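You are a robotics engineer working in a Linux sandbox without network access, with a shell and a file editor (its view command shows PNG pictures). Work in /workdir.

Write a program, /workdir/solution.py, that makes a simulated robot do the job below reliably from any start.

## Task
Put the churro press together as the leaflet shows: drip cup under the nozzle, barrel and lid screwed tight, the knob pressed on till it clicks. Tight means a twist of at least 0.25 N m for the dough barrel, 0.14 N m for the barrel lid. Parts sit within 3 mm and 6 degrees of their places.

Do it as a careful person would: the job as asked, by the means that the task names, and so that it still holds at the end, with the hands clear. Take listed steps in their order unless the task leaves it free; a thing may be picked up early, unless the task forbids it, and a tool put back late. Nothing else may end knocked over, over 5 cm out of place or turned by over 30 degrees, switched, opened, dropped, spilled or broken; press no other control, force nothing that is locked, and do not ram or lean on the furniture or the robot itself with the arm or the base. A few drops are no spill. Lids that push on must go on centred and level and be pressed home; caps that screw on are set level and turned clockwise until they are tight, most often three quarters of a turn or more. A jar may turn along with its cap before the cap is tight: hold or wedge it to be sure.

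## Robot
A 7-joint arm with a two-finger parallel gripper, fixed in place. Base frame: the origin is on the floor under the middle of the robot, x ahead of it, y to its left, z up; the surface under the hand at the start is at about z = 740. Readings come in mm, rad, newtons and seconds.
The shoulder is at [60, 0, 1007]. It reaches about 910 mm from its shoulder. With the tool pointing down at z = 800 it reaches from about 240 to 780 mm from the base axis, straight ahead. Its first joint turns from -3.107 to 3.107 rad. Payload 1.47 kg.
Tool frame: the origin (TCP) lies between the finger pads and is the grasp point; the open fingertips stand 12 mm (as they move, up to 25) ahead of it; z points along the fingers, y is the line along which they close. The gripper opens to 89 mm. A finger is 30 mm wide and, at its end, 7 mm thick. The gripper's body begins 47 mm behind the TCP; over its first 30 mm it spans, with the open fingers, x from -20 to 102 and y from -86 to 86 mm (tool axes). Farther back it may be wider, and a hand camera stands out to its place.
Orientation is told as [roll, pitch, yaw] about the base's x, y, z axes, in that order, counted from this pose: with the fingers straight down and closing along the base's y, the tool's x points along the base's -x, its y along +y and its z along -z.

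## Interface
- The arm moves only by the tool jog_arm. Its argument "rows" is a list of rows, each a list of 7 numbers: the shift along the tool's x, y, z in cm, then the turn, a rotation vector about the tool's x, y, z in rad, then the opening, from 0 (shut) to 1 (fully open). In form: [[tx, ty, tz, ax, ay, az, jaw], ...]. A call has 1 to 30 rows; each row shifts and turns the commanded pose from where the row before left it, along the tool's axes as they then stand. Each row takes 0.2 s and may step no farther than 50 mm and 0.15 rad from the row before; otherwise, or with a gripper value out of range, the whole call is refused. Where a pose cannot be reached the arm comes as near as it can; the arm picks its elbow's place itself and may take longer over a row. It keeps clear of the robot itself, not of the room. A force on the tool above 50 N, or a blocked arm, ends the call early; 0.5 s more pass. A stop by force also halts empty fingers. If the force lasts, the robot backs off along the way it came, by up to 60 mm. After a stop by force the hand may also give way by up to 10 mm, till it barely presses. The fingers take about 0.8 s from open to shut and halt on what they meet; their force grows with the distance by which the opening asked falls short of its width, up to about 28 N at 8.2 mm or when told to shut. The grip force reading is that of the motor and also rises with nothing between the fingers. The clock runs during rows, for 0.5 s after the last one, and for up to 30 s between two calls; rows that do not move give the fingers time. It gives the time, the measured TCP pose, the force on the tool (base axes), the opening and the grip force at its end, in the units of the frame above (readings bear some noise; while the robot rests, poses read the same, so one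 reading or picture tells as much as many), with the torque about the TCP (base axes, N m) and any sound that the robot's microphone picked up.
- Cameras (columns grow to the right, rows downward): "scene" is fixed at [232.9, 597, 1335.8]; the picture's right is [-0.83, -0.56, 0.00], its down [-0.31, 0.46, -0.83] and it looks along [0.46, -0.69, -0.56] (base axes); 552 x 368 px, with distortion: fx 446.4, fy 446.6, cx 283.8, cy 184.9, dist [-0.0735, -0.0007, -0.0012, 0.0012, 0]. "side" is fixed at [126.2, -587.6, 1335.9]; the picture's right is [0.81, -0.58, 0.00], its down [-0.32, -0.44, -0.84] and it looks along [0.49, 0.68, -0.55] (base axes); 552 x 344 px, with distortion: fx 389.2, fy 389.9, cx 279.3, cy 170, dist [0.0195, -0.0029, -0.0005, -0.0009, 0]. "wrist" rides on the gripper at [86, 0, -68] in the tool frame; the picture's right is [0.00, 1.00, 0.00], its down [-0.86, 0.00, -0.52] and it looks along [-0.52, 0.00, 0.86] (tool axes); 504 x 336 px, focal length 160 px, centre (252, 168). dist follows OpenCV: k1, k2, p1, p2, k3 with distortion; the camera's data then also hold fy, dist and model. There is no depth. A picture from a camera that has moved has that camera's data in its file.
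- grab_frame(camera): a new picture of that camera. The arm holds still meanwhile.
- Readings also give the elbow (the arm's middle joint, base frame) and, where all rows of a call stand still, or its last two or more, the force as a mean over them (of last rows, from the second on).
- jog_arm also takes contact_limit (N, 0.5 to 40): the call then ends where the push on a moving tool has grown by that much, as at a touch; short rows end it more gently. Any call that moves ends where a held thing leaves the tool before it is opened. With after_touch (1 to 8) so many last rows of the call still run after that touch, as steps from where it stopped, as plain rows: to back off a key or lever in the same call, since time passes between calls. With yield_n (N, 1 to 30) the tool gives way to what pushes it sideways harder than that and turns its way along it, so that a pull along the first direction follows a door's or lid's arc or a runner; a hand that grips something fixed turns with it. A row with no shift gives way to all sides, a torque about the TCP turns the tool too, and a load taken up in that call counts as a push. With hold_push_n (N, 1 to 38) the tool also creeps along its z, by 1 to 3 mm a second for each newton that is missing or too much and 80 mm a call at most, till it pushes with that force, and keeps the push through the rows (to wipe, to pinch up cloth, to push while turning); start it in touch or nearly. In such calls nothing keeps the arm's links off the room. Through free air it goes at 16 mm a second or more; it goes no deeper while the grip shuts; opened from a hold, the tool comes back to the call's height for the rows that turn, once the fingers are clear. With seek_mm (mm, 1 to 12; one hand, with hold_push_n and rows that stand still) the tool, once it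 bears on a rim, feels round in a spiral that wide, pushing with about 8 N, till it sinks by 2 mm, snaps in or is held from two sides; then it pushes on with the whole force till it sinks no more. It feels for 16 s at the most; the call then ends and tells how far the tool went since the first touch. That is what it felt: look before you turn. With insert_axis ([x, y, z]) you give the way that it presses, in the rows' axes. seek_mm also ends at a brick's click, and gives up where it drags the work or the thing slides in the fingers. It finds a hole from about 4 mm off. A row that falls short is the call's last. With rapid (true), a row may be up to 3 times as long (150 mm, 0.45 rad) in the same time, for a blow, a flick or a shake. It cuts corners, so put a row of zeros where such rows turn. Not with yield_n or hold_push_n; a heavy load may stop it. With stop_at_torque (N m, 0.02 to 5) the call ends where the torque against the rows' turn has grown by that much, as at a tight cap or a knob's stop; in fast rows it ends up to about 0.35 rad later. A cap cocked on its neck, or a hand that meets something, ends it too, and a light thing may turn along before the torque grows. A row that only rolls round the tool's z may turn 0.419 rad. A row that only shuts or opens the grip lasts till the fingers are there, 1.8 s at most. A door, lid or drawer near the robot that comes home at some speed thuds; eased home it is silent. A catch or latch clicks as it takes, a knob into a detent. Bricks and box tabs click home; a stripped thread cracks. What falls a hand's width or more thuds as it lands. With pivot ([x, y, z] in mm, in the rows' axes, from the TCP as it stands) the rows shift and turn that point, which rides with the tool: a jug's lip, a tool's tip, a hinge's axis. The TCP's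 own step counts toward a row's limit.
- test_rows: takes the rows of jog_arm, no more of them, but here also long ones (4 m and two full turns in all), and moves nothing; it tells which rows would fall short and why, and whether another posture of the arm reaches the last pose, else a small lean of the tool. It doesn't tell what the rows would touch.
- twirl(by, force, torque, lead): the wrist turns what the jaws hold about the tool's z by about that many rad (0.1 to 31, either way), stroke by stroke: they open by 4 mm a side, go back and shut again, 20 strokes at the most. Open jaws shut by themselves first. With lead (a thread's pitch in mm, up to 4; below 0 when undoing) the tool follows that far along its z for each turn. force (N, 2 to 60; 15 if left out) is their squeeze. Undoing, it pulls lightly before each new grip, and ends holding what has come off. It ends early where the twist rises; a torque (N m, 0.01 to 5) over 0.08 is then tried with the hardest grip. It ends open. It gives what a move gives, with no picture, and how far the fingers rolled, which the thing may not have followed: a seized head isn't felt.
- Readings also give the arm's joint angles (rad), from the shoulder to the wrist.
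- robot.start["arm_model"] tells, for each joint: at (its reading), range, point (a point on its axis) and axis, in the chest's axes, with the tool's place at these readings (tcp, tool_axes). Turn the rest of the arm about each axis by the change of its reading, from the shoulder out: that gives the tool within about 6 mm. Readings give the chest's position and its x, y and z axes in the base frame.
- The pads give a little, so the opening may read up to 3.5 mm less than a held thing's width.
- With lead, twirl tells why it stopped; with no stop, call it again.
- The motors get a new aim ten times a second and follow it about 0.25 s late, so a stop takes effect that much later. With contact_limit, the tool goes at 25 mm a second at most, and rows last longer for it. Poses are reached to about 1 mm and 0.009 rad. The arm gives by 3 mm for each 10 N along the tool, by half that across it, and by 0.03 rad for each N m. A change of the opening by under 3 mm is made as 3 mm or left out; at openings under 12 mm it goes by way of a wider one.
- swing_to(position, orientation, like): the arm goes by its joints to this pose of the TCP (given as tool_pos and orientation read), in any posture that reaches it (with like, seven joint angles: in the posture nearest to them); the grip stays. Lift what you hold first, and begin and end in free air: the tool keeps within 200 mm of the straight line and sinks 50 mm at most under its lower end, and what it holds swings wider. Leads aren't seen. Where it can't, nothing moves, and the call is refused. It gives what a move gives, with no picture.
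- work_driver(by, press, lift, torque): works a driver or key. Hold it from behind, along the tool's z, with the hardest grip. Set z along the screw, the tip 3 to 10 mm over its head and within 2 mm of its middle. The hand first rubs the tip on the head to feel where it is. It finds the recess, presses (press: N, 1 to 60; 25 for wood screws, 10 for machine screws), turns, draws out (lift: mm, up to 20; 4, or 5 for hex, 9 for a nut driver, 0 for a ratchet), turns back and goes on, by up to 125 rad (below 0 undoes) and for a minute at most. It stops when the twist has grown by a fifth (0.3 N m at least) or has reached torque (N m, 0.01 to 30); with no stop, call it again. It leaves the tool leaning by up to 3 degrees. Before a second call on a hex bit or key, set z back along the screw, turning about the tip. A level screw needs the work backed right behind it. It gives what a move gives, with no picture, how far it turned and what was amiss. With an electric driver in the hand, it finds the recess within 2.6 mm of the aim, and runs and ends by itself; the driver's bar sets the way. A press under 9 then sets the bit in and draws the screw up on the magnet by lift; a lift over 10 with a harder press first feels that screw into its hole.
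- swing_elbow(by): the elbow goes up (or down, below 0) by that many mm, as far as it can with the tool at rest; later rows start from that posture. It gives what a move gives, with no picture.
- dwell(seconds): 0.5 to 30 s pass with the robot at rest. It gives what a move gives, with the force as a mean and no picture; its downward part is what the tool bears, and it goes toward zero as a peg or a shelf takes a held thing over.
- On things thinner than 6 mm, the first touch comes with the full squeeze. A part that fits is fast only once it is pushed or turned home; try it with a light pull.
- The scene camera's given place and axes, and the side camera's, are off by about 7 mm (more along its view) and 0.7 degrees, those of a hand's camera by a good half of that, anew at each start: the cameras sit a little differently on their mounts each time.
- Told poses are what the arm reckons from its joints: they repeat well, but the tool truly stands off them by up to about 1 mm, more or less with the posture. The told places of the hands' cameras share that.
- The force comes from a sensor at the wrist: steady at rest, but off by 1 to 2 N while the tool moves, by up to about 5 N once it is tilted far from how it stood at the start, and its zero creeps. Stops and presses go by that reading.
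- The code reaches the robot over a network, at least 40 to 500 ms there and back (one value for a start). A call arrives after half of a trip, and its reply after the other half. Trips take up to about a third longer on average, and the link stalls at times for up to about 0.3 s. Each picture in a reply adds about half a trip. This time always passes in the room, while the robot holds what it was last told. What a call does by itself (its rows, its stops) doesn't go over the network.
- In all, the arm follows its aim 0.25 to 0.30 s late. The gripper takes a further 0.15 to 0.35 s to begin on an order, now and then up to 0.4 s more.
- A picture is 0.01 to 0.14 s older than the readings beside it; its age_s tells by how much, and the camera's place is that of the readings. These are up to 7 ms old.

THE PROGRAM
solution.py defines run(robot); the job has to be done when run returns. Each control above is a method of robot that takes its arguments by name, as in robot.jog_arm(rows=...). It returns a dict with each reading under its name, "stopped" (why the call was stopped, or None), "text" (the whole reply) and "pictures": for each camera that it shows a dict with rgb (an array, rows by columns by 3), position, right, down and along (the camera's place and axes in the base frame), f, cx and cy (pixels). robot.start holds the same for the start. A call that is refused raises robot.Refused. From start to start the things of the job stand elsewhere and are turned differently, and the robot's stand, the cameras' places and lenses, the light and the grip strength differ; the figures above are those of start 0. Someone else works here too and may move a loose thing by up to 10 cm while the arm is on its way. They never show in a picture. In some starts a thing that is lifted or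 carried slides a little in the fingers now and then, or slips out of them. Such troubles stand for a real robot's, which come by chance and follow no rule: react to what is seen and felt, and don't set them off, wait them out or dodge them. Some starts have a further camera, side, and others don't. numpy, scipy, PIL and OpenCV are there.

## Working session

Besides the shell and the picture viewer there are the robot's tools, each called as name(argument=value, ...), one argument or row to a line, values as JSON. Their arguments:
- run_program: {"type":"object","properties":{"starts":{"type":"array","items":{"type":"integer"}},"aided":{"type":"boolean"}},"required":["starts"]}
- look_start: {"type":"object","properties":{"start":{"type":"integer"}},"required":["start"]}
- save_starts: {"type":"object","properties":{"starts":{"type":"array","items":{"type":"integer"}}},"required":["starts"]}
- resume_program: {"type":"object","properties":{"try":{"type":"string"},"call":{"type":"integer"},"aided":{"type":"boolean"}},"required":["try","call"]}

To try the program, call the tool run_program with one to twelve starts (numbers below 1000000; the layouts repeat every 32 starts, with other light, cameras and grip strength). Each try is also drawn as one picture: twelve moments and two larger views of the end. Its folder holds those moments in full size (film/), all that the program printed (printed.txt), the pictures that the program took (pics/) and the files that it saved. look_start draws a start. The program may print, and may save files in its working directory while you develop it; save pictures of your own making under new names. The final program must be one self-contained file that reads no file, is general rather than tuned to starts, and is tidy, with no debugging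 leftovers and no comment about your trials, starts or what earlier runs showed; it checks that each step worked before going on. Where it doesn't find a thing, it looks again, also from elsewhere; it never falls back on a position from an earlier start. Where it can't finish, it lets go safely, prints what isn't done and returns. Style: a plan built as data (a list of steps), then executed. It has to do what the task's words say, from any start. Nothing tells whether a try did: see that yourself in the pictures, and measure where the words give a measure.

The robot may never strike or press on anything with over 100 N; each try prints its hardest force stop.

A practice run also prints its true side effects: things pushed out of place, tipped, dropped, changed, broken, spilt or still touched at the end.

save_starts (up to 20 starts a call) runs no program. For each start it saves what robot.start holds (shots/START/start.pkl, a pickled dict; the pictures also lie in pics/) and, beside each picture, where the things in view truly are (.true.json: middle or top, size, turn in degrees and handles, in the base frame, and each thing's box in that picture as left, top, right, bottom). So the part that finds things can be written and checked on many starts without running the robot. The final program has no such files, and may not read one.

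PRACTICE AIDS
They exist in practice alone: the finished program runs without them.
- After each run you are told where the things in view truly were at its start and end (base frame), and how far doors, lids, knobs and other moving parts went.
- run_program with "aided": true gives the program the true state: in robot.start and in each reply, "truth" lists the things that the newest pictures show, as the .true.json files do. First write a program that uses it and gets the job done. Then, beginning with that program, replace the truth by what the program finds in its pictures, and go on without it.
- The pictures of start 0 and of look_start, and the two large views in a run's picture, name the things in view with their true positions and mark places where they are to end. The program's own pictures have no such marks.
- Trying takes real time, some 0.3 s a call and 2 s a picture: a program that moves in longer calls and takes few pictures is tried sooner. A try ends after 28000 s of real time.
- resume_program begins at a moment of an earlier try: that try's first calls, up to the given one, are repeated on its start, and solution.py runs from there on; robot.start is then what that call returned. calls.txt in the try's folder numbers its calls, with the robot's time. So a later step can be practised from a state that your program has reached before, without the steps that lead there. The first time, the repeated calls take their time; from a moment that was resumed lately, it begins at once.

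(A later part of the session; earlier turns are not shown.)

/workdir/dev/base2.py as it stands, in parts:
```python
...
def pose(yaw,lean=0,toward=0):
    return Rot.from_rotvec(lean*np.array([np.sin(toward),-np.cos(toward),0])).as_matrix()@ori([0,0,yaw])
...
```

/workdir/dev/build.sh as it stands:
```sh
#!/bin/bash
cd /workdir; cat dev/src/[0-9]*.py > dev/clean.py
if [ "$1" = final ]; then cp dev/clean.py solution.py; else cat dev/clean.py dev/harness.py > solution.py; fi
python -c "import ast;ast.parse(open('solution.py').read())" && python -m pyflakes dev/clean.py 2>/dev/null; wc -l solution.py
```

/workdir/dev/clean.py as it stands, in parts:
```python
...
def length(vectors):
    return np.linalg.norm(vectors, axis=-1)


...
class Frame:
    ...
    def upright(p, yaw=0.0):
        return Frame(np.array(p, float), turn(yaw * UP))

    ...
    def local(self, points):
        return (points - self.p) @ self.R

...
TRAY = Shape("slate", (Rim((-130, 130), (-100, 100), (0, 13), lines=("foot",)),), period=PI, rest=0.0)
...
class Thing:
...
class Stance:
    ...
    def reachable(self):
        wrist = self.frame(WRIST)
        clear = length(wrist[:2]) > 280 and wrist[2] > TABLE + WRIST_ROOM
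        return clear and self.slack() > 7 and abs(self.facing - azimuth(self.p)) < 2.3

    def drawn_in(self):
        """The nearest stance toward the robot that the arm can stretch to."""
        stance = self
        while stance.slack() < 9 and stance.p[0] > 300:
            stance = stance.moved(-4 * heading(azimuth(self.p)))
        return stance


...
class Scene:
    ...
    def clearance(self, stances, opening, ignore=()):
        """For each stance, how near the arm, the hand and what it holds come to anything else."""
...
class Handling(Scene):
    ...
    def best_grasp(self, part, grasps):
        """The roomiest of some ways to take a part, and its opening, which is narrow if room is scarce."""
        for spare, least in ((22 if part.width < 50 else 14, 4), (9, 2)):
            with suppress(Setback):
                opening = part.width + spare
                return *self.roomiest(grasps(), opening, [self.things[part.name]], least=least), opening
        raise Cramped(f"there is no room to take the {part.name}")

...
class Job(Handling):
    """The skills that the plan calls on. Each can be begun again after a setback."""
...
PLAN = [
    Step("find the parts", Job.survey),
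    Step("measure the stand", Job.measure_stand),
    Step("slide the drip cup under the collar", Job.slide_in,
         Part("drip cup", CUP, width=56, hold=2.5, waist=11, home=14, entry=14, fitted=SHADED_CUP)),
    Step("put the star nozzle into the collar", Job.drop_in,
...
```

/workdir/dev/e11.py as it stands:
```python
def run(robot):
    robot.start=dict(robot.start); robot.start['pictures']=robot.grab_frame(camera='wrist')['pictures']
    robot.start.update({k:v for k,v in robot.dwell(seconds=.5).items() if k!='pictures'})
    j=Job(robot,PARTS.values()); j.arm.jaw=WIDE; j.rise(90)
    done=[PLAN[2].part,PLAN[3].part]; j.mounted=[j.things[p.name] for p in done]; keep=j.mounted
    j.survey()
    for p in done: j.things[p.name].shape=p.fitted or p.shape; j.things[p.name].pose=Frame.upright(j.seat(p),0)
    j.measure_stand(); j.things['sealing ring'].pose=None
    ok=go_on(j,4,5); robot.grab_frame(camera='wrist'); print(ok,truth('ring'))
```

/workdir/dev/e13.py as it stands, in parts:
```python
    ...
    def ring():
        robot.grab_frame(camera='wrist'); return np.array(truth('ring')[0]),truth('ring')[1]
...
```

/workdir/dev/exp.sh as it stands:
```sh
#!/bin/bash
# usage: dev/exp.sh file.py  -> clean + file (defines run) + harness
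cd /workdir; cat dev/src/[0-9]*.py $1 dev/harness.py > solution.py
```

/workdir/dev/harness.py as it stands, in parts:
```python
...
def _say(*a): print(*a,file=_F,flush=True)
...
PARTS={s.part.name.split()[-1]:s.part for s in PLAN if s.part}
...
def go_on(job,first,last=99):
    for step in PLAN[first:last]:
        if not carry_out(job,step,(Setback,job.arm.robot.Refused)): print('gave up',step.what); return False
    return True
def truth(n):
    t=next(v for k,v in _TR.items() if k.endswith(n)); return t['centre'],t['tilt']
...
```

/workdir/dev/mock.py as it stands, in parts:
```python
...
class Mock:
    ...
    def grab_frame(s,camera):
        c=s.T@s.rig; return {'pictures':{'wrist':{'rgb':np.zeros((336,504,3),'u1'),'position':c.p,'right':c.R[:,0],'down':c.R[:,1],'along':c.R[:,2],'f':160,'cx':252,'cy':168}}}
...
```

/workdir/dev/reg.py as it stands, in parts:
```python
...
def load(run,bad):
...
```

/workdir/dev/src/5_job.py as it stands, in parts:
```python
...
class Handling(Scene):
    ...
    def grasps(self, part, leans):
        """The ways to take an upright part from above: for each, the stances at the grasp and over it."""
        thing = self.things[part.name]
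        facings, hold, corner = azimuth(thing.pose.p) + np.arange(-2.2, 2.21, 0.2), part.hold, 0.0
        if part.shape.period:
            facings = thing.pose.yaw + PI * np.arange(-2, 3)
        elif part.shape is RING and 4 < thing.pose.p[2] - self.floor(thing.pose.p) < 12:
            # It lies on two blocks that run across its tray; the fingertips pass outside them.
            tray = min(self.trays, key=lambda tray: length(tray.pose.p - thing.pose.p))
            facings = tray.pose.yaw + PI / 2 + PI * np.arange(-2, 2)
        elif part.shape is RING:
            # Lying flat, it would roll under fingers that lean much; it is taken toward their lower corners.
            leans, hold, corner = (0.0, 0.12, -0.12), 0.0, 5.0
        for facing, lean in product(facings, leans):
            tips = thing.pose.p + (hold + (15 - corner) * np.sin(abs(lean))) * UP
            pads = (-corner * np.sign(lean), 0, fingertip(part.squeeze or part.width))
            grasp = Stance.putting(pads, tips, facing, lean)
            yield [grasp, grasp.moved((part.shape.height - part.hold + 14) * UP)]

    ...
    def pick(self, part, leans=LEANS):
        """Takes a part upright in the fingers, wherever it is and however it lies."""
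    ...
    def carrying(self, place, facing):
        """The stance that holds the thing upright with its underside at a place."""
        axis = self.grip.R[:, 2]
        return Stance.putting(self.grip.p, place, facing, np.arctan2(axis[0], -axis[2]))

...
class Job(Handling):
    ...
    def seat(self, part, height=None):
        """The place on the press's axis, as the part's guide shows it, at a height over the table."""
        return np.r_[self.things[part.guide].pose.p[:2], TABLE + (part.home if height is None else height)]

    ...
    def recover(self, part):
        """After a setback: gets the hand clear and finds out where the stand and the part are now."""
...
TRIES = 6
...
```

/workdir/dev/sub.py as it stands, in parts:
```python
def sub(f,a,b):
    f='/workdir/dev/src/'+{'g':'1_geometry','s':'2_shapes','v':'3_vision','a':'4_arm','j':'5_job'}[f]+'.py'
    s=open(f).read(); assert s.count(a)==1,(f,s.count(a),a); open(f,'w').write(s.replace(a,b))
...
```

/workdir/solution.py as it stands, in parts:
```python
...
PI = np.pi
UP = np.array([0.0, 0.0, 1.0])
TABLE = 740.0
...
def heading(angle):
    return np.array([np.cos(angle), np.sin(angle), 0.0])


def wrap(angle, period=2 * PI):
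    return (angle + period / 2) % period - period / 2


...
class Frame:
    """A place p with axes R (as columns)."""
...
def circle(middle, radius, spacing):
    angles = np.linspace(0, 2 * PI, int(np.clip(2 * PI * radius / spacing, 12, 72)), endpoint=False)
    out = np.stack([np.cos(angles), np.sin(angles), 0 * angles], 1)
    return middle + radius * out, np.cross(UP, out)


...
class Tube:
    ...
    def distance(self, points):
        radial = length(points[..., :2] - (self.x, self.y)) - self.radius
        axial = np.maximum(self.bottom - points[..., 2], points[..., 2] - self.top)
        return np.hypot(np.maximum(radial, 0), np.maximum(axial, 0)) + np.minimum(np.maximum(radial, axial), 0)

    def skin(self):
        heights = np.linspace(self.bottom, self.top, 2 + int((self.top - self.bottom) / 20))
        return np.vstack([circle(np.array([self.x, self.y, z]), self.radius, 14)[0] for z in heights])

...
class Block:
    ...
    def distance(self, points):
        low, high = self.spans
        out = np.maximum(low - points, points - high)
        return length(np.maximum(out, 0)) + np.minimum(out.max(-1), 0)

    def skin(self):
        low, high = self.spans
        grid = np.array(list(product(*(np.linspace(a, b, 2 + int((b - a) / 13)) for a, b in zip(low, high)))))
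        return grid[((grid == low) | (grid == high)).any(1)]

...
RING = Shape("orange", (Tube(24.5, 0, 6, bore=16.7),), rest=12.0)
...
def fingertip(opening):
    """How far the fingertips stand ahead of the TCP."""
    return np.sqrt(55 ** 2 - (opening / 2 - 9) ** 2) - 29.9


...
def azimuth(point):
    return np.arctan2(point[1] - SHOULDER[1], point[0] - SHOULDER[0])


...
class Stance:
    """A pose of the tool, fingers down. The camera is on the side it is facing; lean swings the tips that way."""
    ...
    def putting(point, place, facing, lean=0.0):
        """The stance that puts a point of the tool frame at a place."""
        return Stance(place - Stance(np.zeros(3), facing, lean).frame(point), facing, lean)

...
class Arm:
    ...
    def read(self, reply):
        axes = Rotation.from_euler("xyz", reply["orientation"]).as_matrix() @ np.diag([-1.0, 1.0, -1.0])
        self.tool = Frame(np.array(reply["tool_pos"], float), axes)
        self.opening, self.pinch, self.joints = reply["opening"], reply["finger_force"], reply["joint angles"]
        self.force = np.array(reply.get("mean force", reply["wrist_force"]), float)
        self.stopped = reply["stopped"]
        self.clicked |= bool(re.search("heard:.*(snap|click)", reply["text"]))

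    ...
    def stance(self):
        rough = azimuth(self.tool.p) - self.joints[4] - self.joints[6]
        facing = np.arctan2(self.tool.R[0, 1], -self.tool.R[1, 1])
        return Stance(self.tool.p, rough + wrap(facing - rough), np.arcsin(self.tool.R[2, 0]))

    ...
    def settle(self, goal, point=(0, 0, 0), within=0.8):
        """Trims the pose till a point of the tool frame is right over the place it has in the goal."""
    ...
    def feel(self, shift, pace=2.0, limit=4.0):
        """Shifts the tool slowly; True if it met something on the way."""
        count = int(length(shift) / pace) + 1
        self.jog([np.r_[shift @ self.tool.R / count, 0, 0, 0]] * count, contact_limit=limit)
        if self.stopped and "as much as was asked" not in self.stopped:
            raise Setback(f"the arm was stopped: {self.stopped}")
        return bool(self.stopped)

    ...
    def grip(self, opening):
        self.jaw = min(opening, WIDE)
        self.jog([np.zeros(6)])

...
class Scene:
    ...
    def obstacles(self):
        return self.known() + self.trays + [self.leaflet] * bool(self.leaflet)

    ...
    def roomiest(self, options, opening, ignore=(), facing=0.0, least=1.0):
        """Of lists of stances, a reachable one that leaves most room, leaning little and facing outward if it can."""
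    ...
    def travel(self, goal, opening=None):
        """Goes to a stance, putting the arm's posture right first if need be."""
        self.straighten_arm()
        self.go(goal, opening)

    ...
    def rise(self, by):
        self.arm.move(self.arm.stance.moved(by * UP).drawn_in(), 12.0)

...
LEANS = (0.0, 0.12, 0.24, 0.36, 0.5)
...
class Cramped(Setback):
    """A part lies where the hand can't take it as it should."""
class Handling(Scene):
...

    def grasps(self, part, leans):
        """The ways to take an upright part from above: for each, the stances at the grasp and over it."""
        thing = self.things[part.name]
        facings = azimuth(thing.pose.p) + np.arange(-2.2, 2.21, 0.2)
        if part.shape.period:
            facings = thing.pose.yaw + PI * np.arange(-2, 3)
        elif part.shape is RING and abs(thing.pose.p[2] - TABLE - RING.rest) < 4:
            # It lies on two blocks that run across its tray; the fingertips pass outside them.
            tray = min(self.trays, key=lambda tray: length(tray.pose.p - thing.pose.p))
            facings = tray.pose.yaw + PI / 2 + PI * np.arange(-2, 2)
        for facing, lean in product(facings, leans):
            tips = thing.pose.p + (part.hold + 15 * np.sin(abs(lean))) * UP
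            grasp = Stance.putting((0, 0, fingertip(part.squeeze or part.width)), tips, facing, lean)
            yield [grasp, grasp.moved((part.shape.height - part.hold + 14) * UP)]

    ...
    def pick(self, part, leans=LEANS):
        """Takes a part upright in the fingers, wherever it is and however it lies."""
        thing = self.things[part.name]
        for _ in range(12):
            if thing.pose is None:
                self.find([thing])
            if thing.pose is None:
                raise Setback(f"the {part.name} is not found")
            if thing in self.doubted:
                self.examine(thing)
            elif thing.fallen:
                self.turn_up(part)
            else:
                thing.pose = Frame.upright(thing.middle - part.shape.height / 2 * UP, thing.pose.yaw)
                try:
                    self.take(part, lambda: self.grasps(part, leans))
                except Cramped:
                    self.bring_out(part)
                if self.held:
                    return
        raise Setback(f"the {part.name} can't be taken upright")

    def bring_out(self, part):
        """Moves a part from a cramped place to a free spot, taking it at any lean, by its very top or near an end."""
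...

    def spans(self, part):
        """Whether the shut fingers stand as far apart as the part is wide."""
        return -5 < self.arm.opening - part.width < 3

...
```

```bash
cd /workdir && cat dev/sub.py; cat > /tmp/ed.py <<'EOF'
exec(open('/workdir/dev/sub.py').read())
sub('j','''        facings, hold, corner = azimuth(thing.pose.p) + np.arange(-2.2, 2.21, 0.2), part.hold, 0.0
''','''        facings, hold = azimuth(thing.pose.p) + np.arange(-2.2, 2.21, 0.2), part.hold
''')
sub('j','''        elif part.shape is RING and 4 < thing.pose.p[2] - self.floor(thing.pose.p) < 12:
''','''        elif self.lies_flat(thing):
            # It would roll under fingers that lean.
            leans, hold = (0.0,), 0.3
        elif part.shape is RING and abs(thing.pose.p[2] - TABLE - RING.rest) < 4:
''')
sub('j','''        elif part.shape is RING:
            # Lying flat, it would roll under fingers that lean much; it is taken toward their lower corners.
            leans, hold, corner = (0.0, 0.12, -0.12), 0.0, 5.0
''','')
sub('j','''            tips = thing.pose.p + (hold + (15 - corner) * np.sin(abs(lean))) * UP
            pads = (-corner * np.sign(lean), 0, fingertip(part.squeeze or part.width))
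            grasp = Stance.putting(pads, tips, facing, lean)
''','''            tips = thing.pose.p + (hold + 15 * np.sin(abs(lean))) * UP
            grasp = Stance.putting((0, 0, fingertip(part.squeeze or part.width)), tips, facing, lean)
''')
sub('j','''    def grasps(self, part, leans):
''','''    def lies_flat(self, thing):
        """Whether the thing is the ring and lies right on a floor, where the fingertips can't pass under its edge."""
        return thing.shape is RING and thing.pose.p[2] - self.floor(thing.pose.p) < 4

    def grasps(self, part, leans):
''')
sub('j','''                except Cramped:
                    self.bring_out(part)
''','''                except Cramped:
                    (self.drag_out if self.lies_flat(thing) else self.bring_out)(part)
''')
sub('j','''    def spans(self, part):
''','''    def drags(self, part):
        """The shifts along its floor that bring the ring to where the hand can take it, the shortest first."""
        thing = self.things[part.name]
        others = [other for other in self.obstacles() if other is not thing]
        grasps, floor = list(self.grasps(part, LEANS)), self.floor(thing.pose.p)
        for way, angle in product((15, 30, 45, 60, 90), np.arange(16) * PI / 8):
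            shift = way * heading(angle)
            swept = thing.skin() + np.linspace(0.3, 1, 4)[:, None, None] * shift
            if (min(other.distance(swept).min() for other in others) > 0
                    and (self.floor(circle(thing.pose.p + shift, 8, 4)[0]) == floor).all()):
                with suppress(Setback):
                    moved = [[stance.moved(shift) for stance in stances] for stances in grasps]
                    self.roomiest(moved, part.width + 9, [thing], least=7)
                    yield shift, angle

    def drag_out(self, part):
        """Hooks a corner of the shut fingertips into the ring, and drags it out of a cramped place."""
        thing = self.things[part.name]
        for shift, angle in self.drags(part):
            options, outward = [], azimuth(thing.pose.p)
            for lean, side in product((0.3, -0.3, 0.5, -0.5), (0, 0.6, -0.6, 1.2, -1.2)):
                facing = outward + wrap(angle + side + PI * (lean > 0) - outward)
                corner = thing.pose.p + 2 * UP + 5 * heading(angle + side)
                hook = Stance.putting((-15 * np.sign(lean), 0, fingertip(0)), corner, facing, lean)
                options.append([hook, hook.moved(25 * UP), hook.moved(shift + 10 * heading(angle))])
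            try:
                hook, hover, end = self.roomiest(options, 0, [thing], least=1.5)
            except Setback:
                continue
            self.doubted.add(thing)
            self.arm.grip(0)
            self.travel(hover)
            self.arm.settle(hover)
            self.arm.feel(hook.p - self.arm.tool.p, 2.0, 3.0)
            self.arm.feel(end.p - hook.p, 2.0, 5.0)
            thing.pose = Frame(thing.pose.p + shift, thing.pose.R)
            return self.rise(25)
        raise Cramped(f"there is no room to take the {part.name}")

    def spans(self, part):
''')
EOF
python /tmp/ed.py && dev/exp.sh dev/e11.py && python -m pyflakes solution.py | head; cat dev/plate2.py
```

```text
def sub(f,a,b):
    f='/workdir/dev/src/'+{'g':'1_geometry','s':'2_shapes','v':'3_vision','a':'4_arm','j':'5_job'}[f]+'.py'
    s=open(f).read(); assert s.count(a)==1,(f,s.count(a),a); open(f,'w').write(s.replace(a,b))
def cut(f,a,b,new):
    p='/workdir/dev/src/'+{'g':'1_geometry','s':'2_shapes','v':'3_vision','a':'4_arm','j':'5_job'}[f]+'.py'
    s=open(p).read(); i=s.index(a); j=s.index(b,i) if b else len(s); open(p,'w').write(s[:i]+new+s[j:])
import sys; src=open('/workdir/dev/clean.py').read(); lim=float(sys.argv[1]); leans=eval(sys.argv[2]); exec(src.replace('azimuth(self.p)) < 2.3',f'azimuth(self.p)) < {lim}'))
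class R: 
    start={'orientation':[0,0,0],'tool_pos':[500,0,1000],'opening':88,'finger_force':0,'joint angles':[0]*7,'wrist_force':[0,0,0],'stopped':None,'text':'','pictures':{'wrist':{'position':[0,0,0],'right':[1,0,0],'down':[0,1,0],'along':[0,0,1]}}}
j=Job(R,[s.part for s in PLAN if s.part]); P=PLAN[4].part; ring=j.things[P.name]; rng=np.random.default_rng(0)
res={'plate':[],'table':[]}
while min(len(v) for v in res.values())<45:
    j.stand.pose=Frame.upright((665,-30,TABLE),rng.choice([PI,PI,rng.uniform(-PI,PI)])); j.trays=[Thing('tray',TRAY,Frame.upright((645,y,TABLE),0)) for y in (210,-274)]
    p=j.stand.pose.p+rng.uniform(-140,140,3)*(1,1,0); p[2]=j.floor(p); ring.pose=Frame.upright(p,0)
    kind='plate' if p[2]>750 else 'table'
    if len(res[kind])>=45 or length(p[:2]-j.stand.pose.p[:2])>140 or min(t.distance(ring.skin()).min() for t in [j.stand,*j.trays])<0.5 or length(p[:2]-j.stand.pose.p[:2])<53: continue
    best=-99
    for f,lean in product(azimuth(p)+np.linspace(-lim+.02,lim-.02,31),leans):
        g=Stance.putting((-40*lean,0,fingertip(37.5)),p+(15-40*abs(lean))*abs(lean)*UP,f,lean); st=[g,g.moved(20*UP)]
        if all(s.reachable() for s in st): best=max(best,j.clearance(st,58,[ring]).min())
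    res[kind].append(best)
print(lim,leans,{k:round(np.mean(np.array(v)>=2),2) for k,v in res.items()})
python3.13: No module named pyflakes
```

```bash
cd /workdir && dev/build.sh >/dev/null; cat > dev/plate3.py <<'EOF'
import sys,time; exec(open('/workdir/dev/clean.py').read())
class R: 
    start={'orientation':[0,0,0],'tool_pos':[500,0,1000],'opening':88,'finger_force':0,'joint angles':[0]*7,'wrist_force':[0,0,0],'stopped':None,'text':'','pictures':{'wrist':{'position':[0,0,0],'right':[1,0,0],'down':[0,1,0],'along':[0,0,1]}}}
j=Job(R,[s.part for s in PLAN if s.part]); P=PLAN[4].part; ring=j.things[P.name]; rng=np.random.default_rng(int(sys.argv[1]))
class Done(Exception): pass
def stop(*a,**k): raise Done
j.arm.grip=stop
res={'plate':[],'table':[]}
while min(len(v) for v in res.values())<25:
    j.stand.pose=Frame.upright((rng.uniform(600,680),-30,TABLE),rng.choice([PI+rng.uniform(-.5,.5),rng.uniform(-PI,PI)])); j.trays=[Thing('tray',TRAY,Frame.upright((645,y,TABLE),0)) for y in (210,-274)]
    j.things['drip cup'].pose=Frame.upright(j.stand.pose.p+14*UP,0)
    p=j.stand.pose.p+rng.uniform(-140,140,3)*(1,1,0); p[2]=j.floor(p); ring.pose=Frame.upright(p,0)
    kind='plate' if p[2]>750 else 'table'
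    if len(res[kind])>=25 or length(p[:2]-j.stand.pose.p[:2])>140 or min(t.distance(ring.skin()).min() for t in [j.stand,*j.trays])<0.5 or length(p[:2]-j.stand.pose.p[:2])<53: continue
    t0=time.time()
    try: j.best_grasp(P,lambda:j.grasps(P,LEANS)); r='grasp'
    except Cramped:
        try: j.drag_out(P)
        except Done: r='drag'
        except Cramped: r='none'
    if r!='grasp': print(kind,r,np.round(j.stand.pose.local(p)),np.round(p),round(np.degrees(j.stand.pose.yaw)),round(time.time()-t0,1),flush=True)
    res[kind].append(r)
print({k:{x:v.count(x) for x in set(v)} for k,v in res.items()})
EOF
timeout 550 python dev/plate3.py 0; dev/exp.sh dev/e11.py
```

```text
plate none [ -8. -61.  14.] [733. -61. 754.] 67 0.5
table drag [116. -11.   0.] [490.  -8. 740.] 175 0.5
table drag [116.  -2.   0.] [543.   6. 740.] 163 0.6
plate none [60. 21. 14.] [588. -54. 754.] -177 2.3
plate none [-40. -40.  14.] [595. -17. 754.] -57 0.3
plate none [-15. -66.  14.] [696.  32. 754.] 169 0.6
table drag [111. -42.   0.] [533.  -7. 740.] -171 0.4
plate none [43. 59. 14.] [564. -65. 754.] 155 1.5
plate none [  9. -68.  14.] [636.  38. 754.] 167 0.5
plate none [ 32. -46.  14.] [583.   3. 754.] -160 0.7
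plate none [-49. -42.  14.] [615. -65. 754.] -7 0.3
plate none [54.  0. 14.] [608.  -7. 754.] 154 2.1
plate none [53. 17. 14.] [601.  15. 754.] 110 2.1
{'plate': {'grasp': 15, 'none': 10}, 'table': {'grasp': 22, 'drag': 3}}
```

```bash
cd /workdir && cat > dev/plate4.py <<'EOF'
import sys,time; exec(open('/workdir/dev/clean.py').read())
class R: 
    start={'orientation':[0,0,0],'tool_pos':[500,0,1000],'opening':88,'finger_force':0,'joint angles':[0]*7,'wrist_force':[0,0,0],'stopped':None,'text':'','pictures':{'wrist':{'position':[0,0,0],'right':[1,0,0],'down':[0,1,0],'along':[0,0,1]}}}
j=Job(R,[s.part for s in PLAN if s.part]); P=PLAN[4].part; ring=j.things[P.name]
for yaw in (180,154,110):
    j.stand.pose=Frame.upright((650,-30,TABLE),np.radians(yaw)); j.trays=[Thing('tray',TRAY,Frame.upright((645,y,TABLE),0)) for y in (210,-274)]
    print(yaw,'      ',*[f'{y:4d}' for y in range(-70,71,14)])
    for x in (54,62,70,77,115,130):
        row=[]
        for y in range(-70,71,14):
            p=j.stand.pose((x,y,0)); p[2]=j.floor(p); ring.pose=Frame.upright(p,0)
            row.append(max([j.clearance(st,58,[ring]).min() for st in j.grasps(P,LEANS) if all(s.reachable() for s in st)],default=-99))
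        print(f'x={x:4d}    ',*[f'{r:4.0f}' for r in row])
EOF
python dev/plate4.py
```

```text
180         -70  -56  -42  -28  -14    0   14   28   42   56   70
x=  54        7    3   -1   -3   -5   -5   -5   -5    1    7    7
x=  62        7    7    3   -4   -5   -5   -3   -1    4    7    7
x=  70        7    7    7   -0   -3   -2    1    4    7    7    7
x=  77        7    7    7    5    3    3    7    7    7    7    7
x= 115        6    5    5    2    3   -0   -1    4    4    5    8
x= 130       20   19   20   17   12   13   14   19   18   19   22
154         -70  -56  -42  -28  -14    0   14   28   42   56   70
x=  54        7    7    7    6   -1   -5   -5   -5   -3   -2    7
x=  62        7    7    7    7    7    1   -5   -5   -3    5    5
x=  70        7    7    7    7    7    7    0    0    5    5    7
x=  77        7    7    7    7    7    7    7    5    5    5    7
x= 115       -1    3    4    3    1    0   -0    3    4    5    6
x= 130        5    7   13   17   17   16   15   18   18   18   22
110         -70  -56  -42  -28  -14    0   14   28   42   56   70
x=  54        7    7    7    6    2    0    2    6    7    7    7
x=  62        7    7    7    7    7    7    7    7    7    7    7
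x=  70        7    7    7    7    7    7    7    7    7    7    7
x=  77        7    7    7    7    7    7    7    7    7    7    7
x= 115       -1   -1    2    3    6    8   10   14   15   15   18
x= 130        9    8    8    6    5    3    7   12   17   18   22
```

```bash
cd /workdir && sed -i 's/\[thing\], least=7)/[thing], least=5)/' dev/src/5_job.py && dev/build.sh >/dev/null; timeout 550 python dev/plate3.py 0;  timeout 550 python dev/plate3.py 1; dev/exp.sh dev/e11.py
```

```text
plate none [ -8. -61.  14.] [733. -61. 754.] 67 0.7
table drag [116. -11.   0.] [490.  -8. 740.] 175 0.4
table drag [116.  -2.   0.] [543.   6. 740.] 163 0.6
plate drag [60. 21. 14.] [588. -54. 754.] -177 0.7
plate none [-40. -40.  14.] [595. -17. 754.] -57 0.3
plate none [-15. -66.  14.] [696.  32. 754.] 169 0.7
table drag [111. -42.   0.] [533.  -7. 740.] -171 0.3
plate drag [43. 59. 14.] [564. -65. 754.] 155 0.8
plate none [  9. -68.  14.] [636.  38. 754.] 167 0.5
plate drag [ 32. -46.  14.] [583.   3. 754.] -160 0.8
plate none [-49. -42.  14.] [615. -65. 754.] -7 0.3
plate drag [54.  0. 14.] [608.  -7. 754.] 154 0.5
plate drag [53. 17. 14.] [601.  15. 754.] 110 0.4
{'plate': {'none': 5, 'grasp': 15, 'drag': 5}, 'table': {'grasp': 22, 'drag': 3}}
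table drag [-79.   6.   0.] [558. -13. 740.] -8 0.7
plate drag [60. 43. 14.] [590. -60. 754.] 169 1.0
table drag [112. -13.   0.] [534.  32. 740.] 153 0.4
plate drag [ 50. -26.  14.] [592.  -0. 754.] 175 1.0
table drag [-88. 102.   0.] [777.  41. 740.] -99 0.1
table drag [-131.  -48.    0.] [779. -37. 740.] 157 0.1
table drag [-64. 104.   0.] [777. -94. 740.] -153 0.1
plate none [ -5. -63.  14.] [657.  33. 754.] -178 0.4
plate drag [ 33. -47.  14.] [680.  -3. 754.] 83 0.4
plate drag [ 73. -24.  14.] [596. -39. 754.] -156 0.9
{'plate': {'grasp': 20, 'none': 1, 'drag': 4}, 'table': {'grasp': 20, 'drag': 5}}
```

resume_program(
  try="079_start815",
  call=96,
  aided=true,
)

```text
start 815: the program ran to its end; ended at 293 s after 68 calls; force stops 0; side effects: none; picture: runs/084_start815/film.png
truly, at the start (base frame, mm): press stand middle [635.0, -30.0, 787.0], turned -90.0 degrees; drip cup middle [565.0, -230.0, 753.0], turned -89.0 degrees; star nozzle middle [585.0, 255.0, 753.0], turned -90.0 degrees; sealing ring middle [585.0, 168.0, 755.0], turned -90.0 degrees; plunger middle [705.0, 165.0, 827.0], turned -90.0 degrees; cross handle middle [656.0, -273.0, 753.0], turned -89.0 degrees; dough barrel middle [705.0, 250.0, 799.0], turned -90.0 degrees; barrel lid middle [566.0, -317.0, 753.0], turned -89.0 degrees; top knob middle [723.0, -272.0, 756.0], turned -89.0 degrees; grey parts tray middle [645.0, 210.0, 746.0], turned -90.0 degrees
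truly, at the end (base frame, mm): press stand middle [635.0, -30.0, 787.0], turned -90.0 degrees; drip cup middle [653.0, -30.0, 763.0], turned -35.0 degrees; star nozzle middle [653.0, -30.0, 809.0], turned -152.0 degrees; sealing ring middle [653.0, -31.0, 821.0], turned -77.0 degrees; plunger middle [705.0, 165.0, 827.0], turned -90.0 degrees; cross handle middle [656.0, -273.0, 753.0], turned -89.0 degrees; dough barrel middle [705.0, 250.0, 799.0], turned -90.0 degrees; barrel lid middle [566.0, -317.0, 753.0], turned -89.0 degrees; top knob middle [723.0, -272.0, 756.0], turned -89.0 degrees; grey parts tray middle [645.0, 210.0, 746.0], turned -90.0 degrees; grey spares tray middle [641.0, -274.0, 746.0], turned -89.0 degrees; churro press leaflet middle [908.0, -53.0, 873.0], turned -86.0 degrees
True ([653.0, -31.0, 821.0], 180)
calls 68 pics 22 cpu 30
```

```bash
cd /workdir && grep -v "^#.*PIC" runs/084_start815/log.txt | cut -c1-190 | sed -n 22,90p
```

```text
#16 jog_14  t205.1 [655.0, -4.8, 885.9] [0.003, 0.002, -1.688] F[0.3, -0.2, 0.2] o88.9 g0.0  
     confirm press ok 0.52/0.69 [652.5 -30.2 740.2] y179.9 tilt0.0 d[-0.7 -0.3  0.2] err[-0.5 -0.2  0.2] true[635.0, -30.0, 787.0] y-90 tilt0
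     confirm press ok 0.47/0.74 [652.9 -30.2 739.9] y180.0 tilt0.0 d[ 0.4 -0.  -0.1] err[-0.1 -0.2 -0.1] true[635.0, -30.0, 787.0] y-90 tilt0
== present sealing ring
== pick sealing ring
== find 
#18 jog_4  t207.1 [654.9, -4.4, 984.9] [0.0, 0.002, -1.69] F[0.3, -0.4, 0.3] o88.9 g0.0  
#19 jog_14  t210.6 [570.0, -190.9, 984.9] [0.002, 0.339, 3.14] F[0.2, 0.1, 0.2] o88.9 g0.1  
#20 jog_2  t211.7 [569.8, -189.6, 985.1] [0.002, 0.339, 3.142] F[0.1, 0.1, 0.4] o88.9 g0.0  
#22 jog_6  t214.0 [570.2, 0.4, 986.5] [0.002, 0.339, 3.142] F[-0.1, -0.3, 0.2] o88.9 g0.0  
#24 jog_6  t216.3 [569.9, 190.0, 985.9] [-0.008, 0.34, 3.138] F[-0.1, 0.1, 0.4] o88.9 g0.0  
     search sealing ring ok 0.60/0.49 0.13/0.08 0.09/0.09 0.08/0.12 [588.2  -4.9 754.1] y-1.9 tilt0.0  err[-1.8  0.1  0.1] true[590.0, -5.0, 757.0] y-67 tilt180
== examine sealing ring
#26 jog_8  t222.0 [569.2, 10.9, 985.8] [0.002, -0.001, 2.435] F[0.4, -0.4, 0.1] o88.9 g0.1  
#27 jog_5  t223.7 [569.5, 11.5, 839.3] [0.0, 0.002, 2.434] F[0.2, -0.2, 0.4] o88.9 g0.1  
#29 jog_7  t226.0 [563.9, -4.1, 840.7] [-0.007, -0.002, 3.129] F[0.2, -0.2, 0.3] o88.9 g0.0  
#31 jog_9  t228.9 [491.9, 6.0, 840.6] [0.002, -0.007, -2.203] F[0.6, -0.2, 0.3] o88.9 g0.2  
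#32 jog_9  t231.4 [580.2, 18.7, 841.0] [0.0, 0.002, -1.248] F[0.5, -0.1, 0.3] o88.9 g0.0  
#33 jog_2  t232.4 [580.2, 18.6, 839.8] [0.0, 0.002, -1.25] F[0.2, 0.0, 0.2] o88.9 g0.0  
     study sealing ring ok 0.50/0.52 [589.2  -5.4 753.8] y-0.0 tilt0.0 d[ 1.  -0.5 -0.3] err[-0.8 -0.4 -0.2] true[590.0, -5.0, 757.0] y-67 tilt180
== take sealing ring
!!!! SETBACK there is no room for the hand
!!!! SETBACK there is no room for the hand
!!!! SETBACK there is no room to take the sealing ring
!!!! SETBACK there is no room for the hand
!!!! SETBACK there is no room for the hand
!!!! SETBACK there is no room for the hand
!!!! SETBACK there is no room for the hand
!!!! SETBACK there is no room for the hand
!!!! SETBACK there is no room for the hand
!!!! SETBACK there is no room for the hand
!!!! SETBACK there is no room for the hand
!!!! SETBACK there is no room for the hand
!!!! SETBACK there is no room for the hand
!!!! SETBACK there is no room for the hand
!!!! SETBACK there is no room for the hand
!!!! SETBACK there is no room for the hand
!!!! SETBACK there is no room for the hand
#35 jog_1  t240.8 [580.2, 18.5, 839.9] [0.0, 0.002, -1.25] F[0.24, -0.1, 0.14] o0.0 g22.9  
#36 jog_17  t244.9 [591.5, -4.6, 808.9] [-0.006, 0.306, -3.122] F[0.1, 0.0, 0.5] o0.0 g22.3  
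#37 jog_13 {'contact_limit': 3.0} t248.2 [591.1, -6.0, 781.9] [-0.004, 0.303, -3.121] F[0.5, 0.1, 0.4] o0.0 g22.7  
#38 jog_21 {'contact_limit': 5.0} t253.1 [574.9, 30.9, 781.9] [-0.003, 0.305, -3.121] F[0.5, -0.8, 2.2] o0.0 g22.6  
#39 jog_4  t254.6 [574.9, 31.5, 806.5] [0.003, 0.3, -3.118] F[0.4, 0.1, 0.2] o0.0 g22.2  
== examine sealing ring
#40 jog_12  t257.7 [569.8, 45.8, 839.5] [-0.001, 0.002, 1.885] F[0.3, -0.3, 0.0] o88.9 g0.1  
#42 jog_12  t261.0 [553.2, 21.5, 838.9] [-0.002, -0.002, -3.101] F[0.3, 0.0, 0.2] o88.9 g0.0  
#44 jog_7  t263.4 [559.4, 5.4, 839.8] [-0.002, -0.003, -2.396] F[0.4, -0.1, 0.2] o88.9 g0.0  
     study sealing ring ok 0.57/0.50 [573.6  23.1 753.8] y2.5 tilt0.0 d[-4.1  0.7 -0. ] err[-0.4  0.1 -0.2] true[574.0, 23.0, 757.0] y-69 tilt180
== take sealing ring
#46 jog_7  t267.7 [573.3, 23.0, 839.4] [-0.001, 0.002, -3.094] F[0.2, -0.5, 0.0] o88.9 g0.1  
#47 jog_2  t269.2 [573.5, 23.0, 799.1] [-0.001, 0.002, -3.094] F[0.3, -0.3, 0.3] o70.7 g0.1  
     confirm sealing ring ok 0.49/0.53 [573.8  23.1 753.9] y2.5 tilt0.0 d[0.2 0.1 0.1] err[-0.2  0.1 -0.1] true[574.0, 23.0, 757.0] y-69 tilt180
#49 jog_6 {'contact_limit': 5.0} t271.4 [573.9, 23.4, 778.6] [-0.001, 0.002, -3.094] F[0.6, -0.2, 0.2] o70.7 g0.0  
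#50 jog_1  t273.8 [573.9, 22.5, 778.8] [-0.001, 0.004, -3.094] F[0.06, -0.4, 1.5] o37.7 g1.9  
#51 jog_4  t275.2 [573.5, 23.0, 803.8] [-0.001, 0.004, -3.094] F[0.4, -0.2, 0.0] o37.7 g2.0  
     confirm sealing ring ok 0.40/0.68 0.39/0.68 0.26/0.43 0.17/0.34 0.08/0.14 0.38/0.71 [572.9  23.3 778.5] y2.5 tilt0.3 d[-0.8 -0.  -0.3] err[-1.1  0.3 -0.5] true[574.0, 23.0, 782.0] y-70 
#53 jog_4  t277.4 [573.7, 22.7, 884.2] [-0.001, 0.004, -3.094] F[0.5, -0.4, -0.2] o37.7 g2.5  
#54 jog_4  t278.9 [631.9, -29.3, 883.3] [0.002, -0.017, 3.089] F[0.5, 0.0, 0.1] o37.7 g2.7  
#55 jog_2  t279.9 [631.3, -29.0, 884.1] [-0.003, -0.01, 3.089] F[0.4, -0.4, 0.2] o37.7 g2.7  
     confirm sealing ring ok 0.39/0.71 0.37/0.71 0.28/0.46 0.18/0.31 0.15/0.31 0.37/0.63 [632.  -28.7 860.2] y-3.2 tilt1.2 d[1.2 0.  0.9] err[0.9 0.3 1.2] true[631.0, -29.0, 862.0] y-75 tilt
     confirm press ok 0.54/0.60 [653.2 -29.8 740. ] y179.9 tilt0.0 d[ 0.3  0.4 -0. ] err[ 0.2  0.2 -0. ] true[635.0, -30.0, 787.0] y-90 tilt0
#57 jog_4  t282.0 [653.8, -31.1, 864.9] [0.001, -0.019, 3.088] F[0.3, -0.4, 0.1] o37.7 g2.4  
     confirm sealing ring ok 0.53/0.73 0.53/0.73 0.30/0.54 0.16/0.33 0.13/0.24 0.38/0.69 [653.9 -30.7 841. ] y-3.2 tilt0.8 d[0.6 0.1 0.9] err[0.9 0.3 1. ] true[653.0, -31.0, 843.0] y-75 tilt
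#59 jog_2  t283.7 [652.8, -30.0, 862.2] [0.001, -0.019, 3.089] F[0.5, -0.5, 0.1] o37.7 g2.3  
#60 jog_2  t284.7 [652.9, -30.0, 862.5] [0.001, -0.019, 3.089] F[0.5, -0.1, 0.0] o37.7 g2.1  
#61 jog_2  t285.8 [654.4, -30.4, 862.2] [0.001, -0.019, 3.089] F[0.5, -0.2, -0.1] o37.7 g2.8  
#62 jog_2  t286.9 [653.4, -31.0, 861.6] [0.001, -0.019, 3.088] F[0.5, -0.3, 0.1] o37.7 g2.7  
#63 jog_2 {'contact_limit': 4.0} t288.0 [653.4, -30.9, 860.2] [0.001, -0.019, 3.089] F[0.4, -0.3, 0.3] o37.7 g2.0  
== let_go 
```

```bash
cd /workdir && cat > dev/e14.py <<'EOF'
import json
def run(robot):
    c=json.load(open('/workdir/dev/e14.json')); rng=np.random.default_rng()
    j=Job(robot,PARTS.values()); a=j.arm; go_on(j,0,3); globals().update(TRIES=c.get("tries",4))
    class TooLong(Exception): pass
    look=a.look; lim=[1e9]
    def limited():
        if robot.n>lim[0]: raise TooLong
        return look()
    a.look=limited
    for k in range(3,c['last']+1):
        P=PLAN[k].part
        if P.name.split()[-1] not in c['parts']:
            if not go_on(j,k,k+1): return
            continue
        try:
            j.pick(P,[l for l in LEANS if Stance.putting((0,0,fingertip(P.width)),j.seat(P,P.entry+P.hold+12)+15*l*UP,azimuth(j.seat(P)),l).reachable()])
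            r,ang=rng.uniform(*c['r']),rng.uniform(*c['ang'])*rng.choice([-1,1]); place=j.stand.pose(r*heading(ang)); place[2]=TABLE+min(P.entry+25,c['h'])
            opts=[[j.carrying(place+up*UP,azimuth(place)+f).drawn_in()] for f in np.arange(-2,2.1,.5) for up in (0,)]
            try: goal=j.roomiest(opts,a.opening+14)[0]
            except Setback:
                place[2]=TABLE+P.entry+25; goal=j.carrying(place,azimuth(place)).drawn_in()
            j.travel(goal); a.grip(a.opening+14)
        except Setback as e: print('setup',P.name,e)
        robot.dwell(seconds=1); robot.grab_frame(camera='wrist'); c0=robot.n; lim[0]=c0+c['calls']; _say('@@@@ dropped',P.name)
        try:
            try: j.recover(P)
            except Setback as e: print('recover:',e)
            fell=truth(P.name); print(P.name,'fell to',np.round(j.stand.pose.local(np.array(fell[0]))),'tilt',fell[1],'@',c0,end=' ')
            ok=go_on(j,k,k+1)
        except TooLong: ok=False; print('too long')
        lim[0]=1e9; print('  ->',ok,robot.n-c0,'calls')
        if not ok: return
EOF
echo '{"parts":["nozzle","ring","lid","handle","knob"],"last":9,"r":[50,80],"ang":[0,1.2],"h":125,"calls":330}' > dev/e14.json; dev/exp.sh dev/e14.py
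```

```text
(no output)
```

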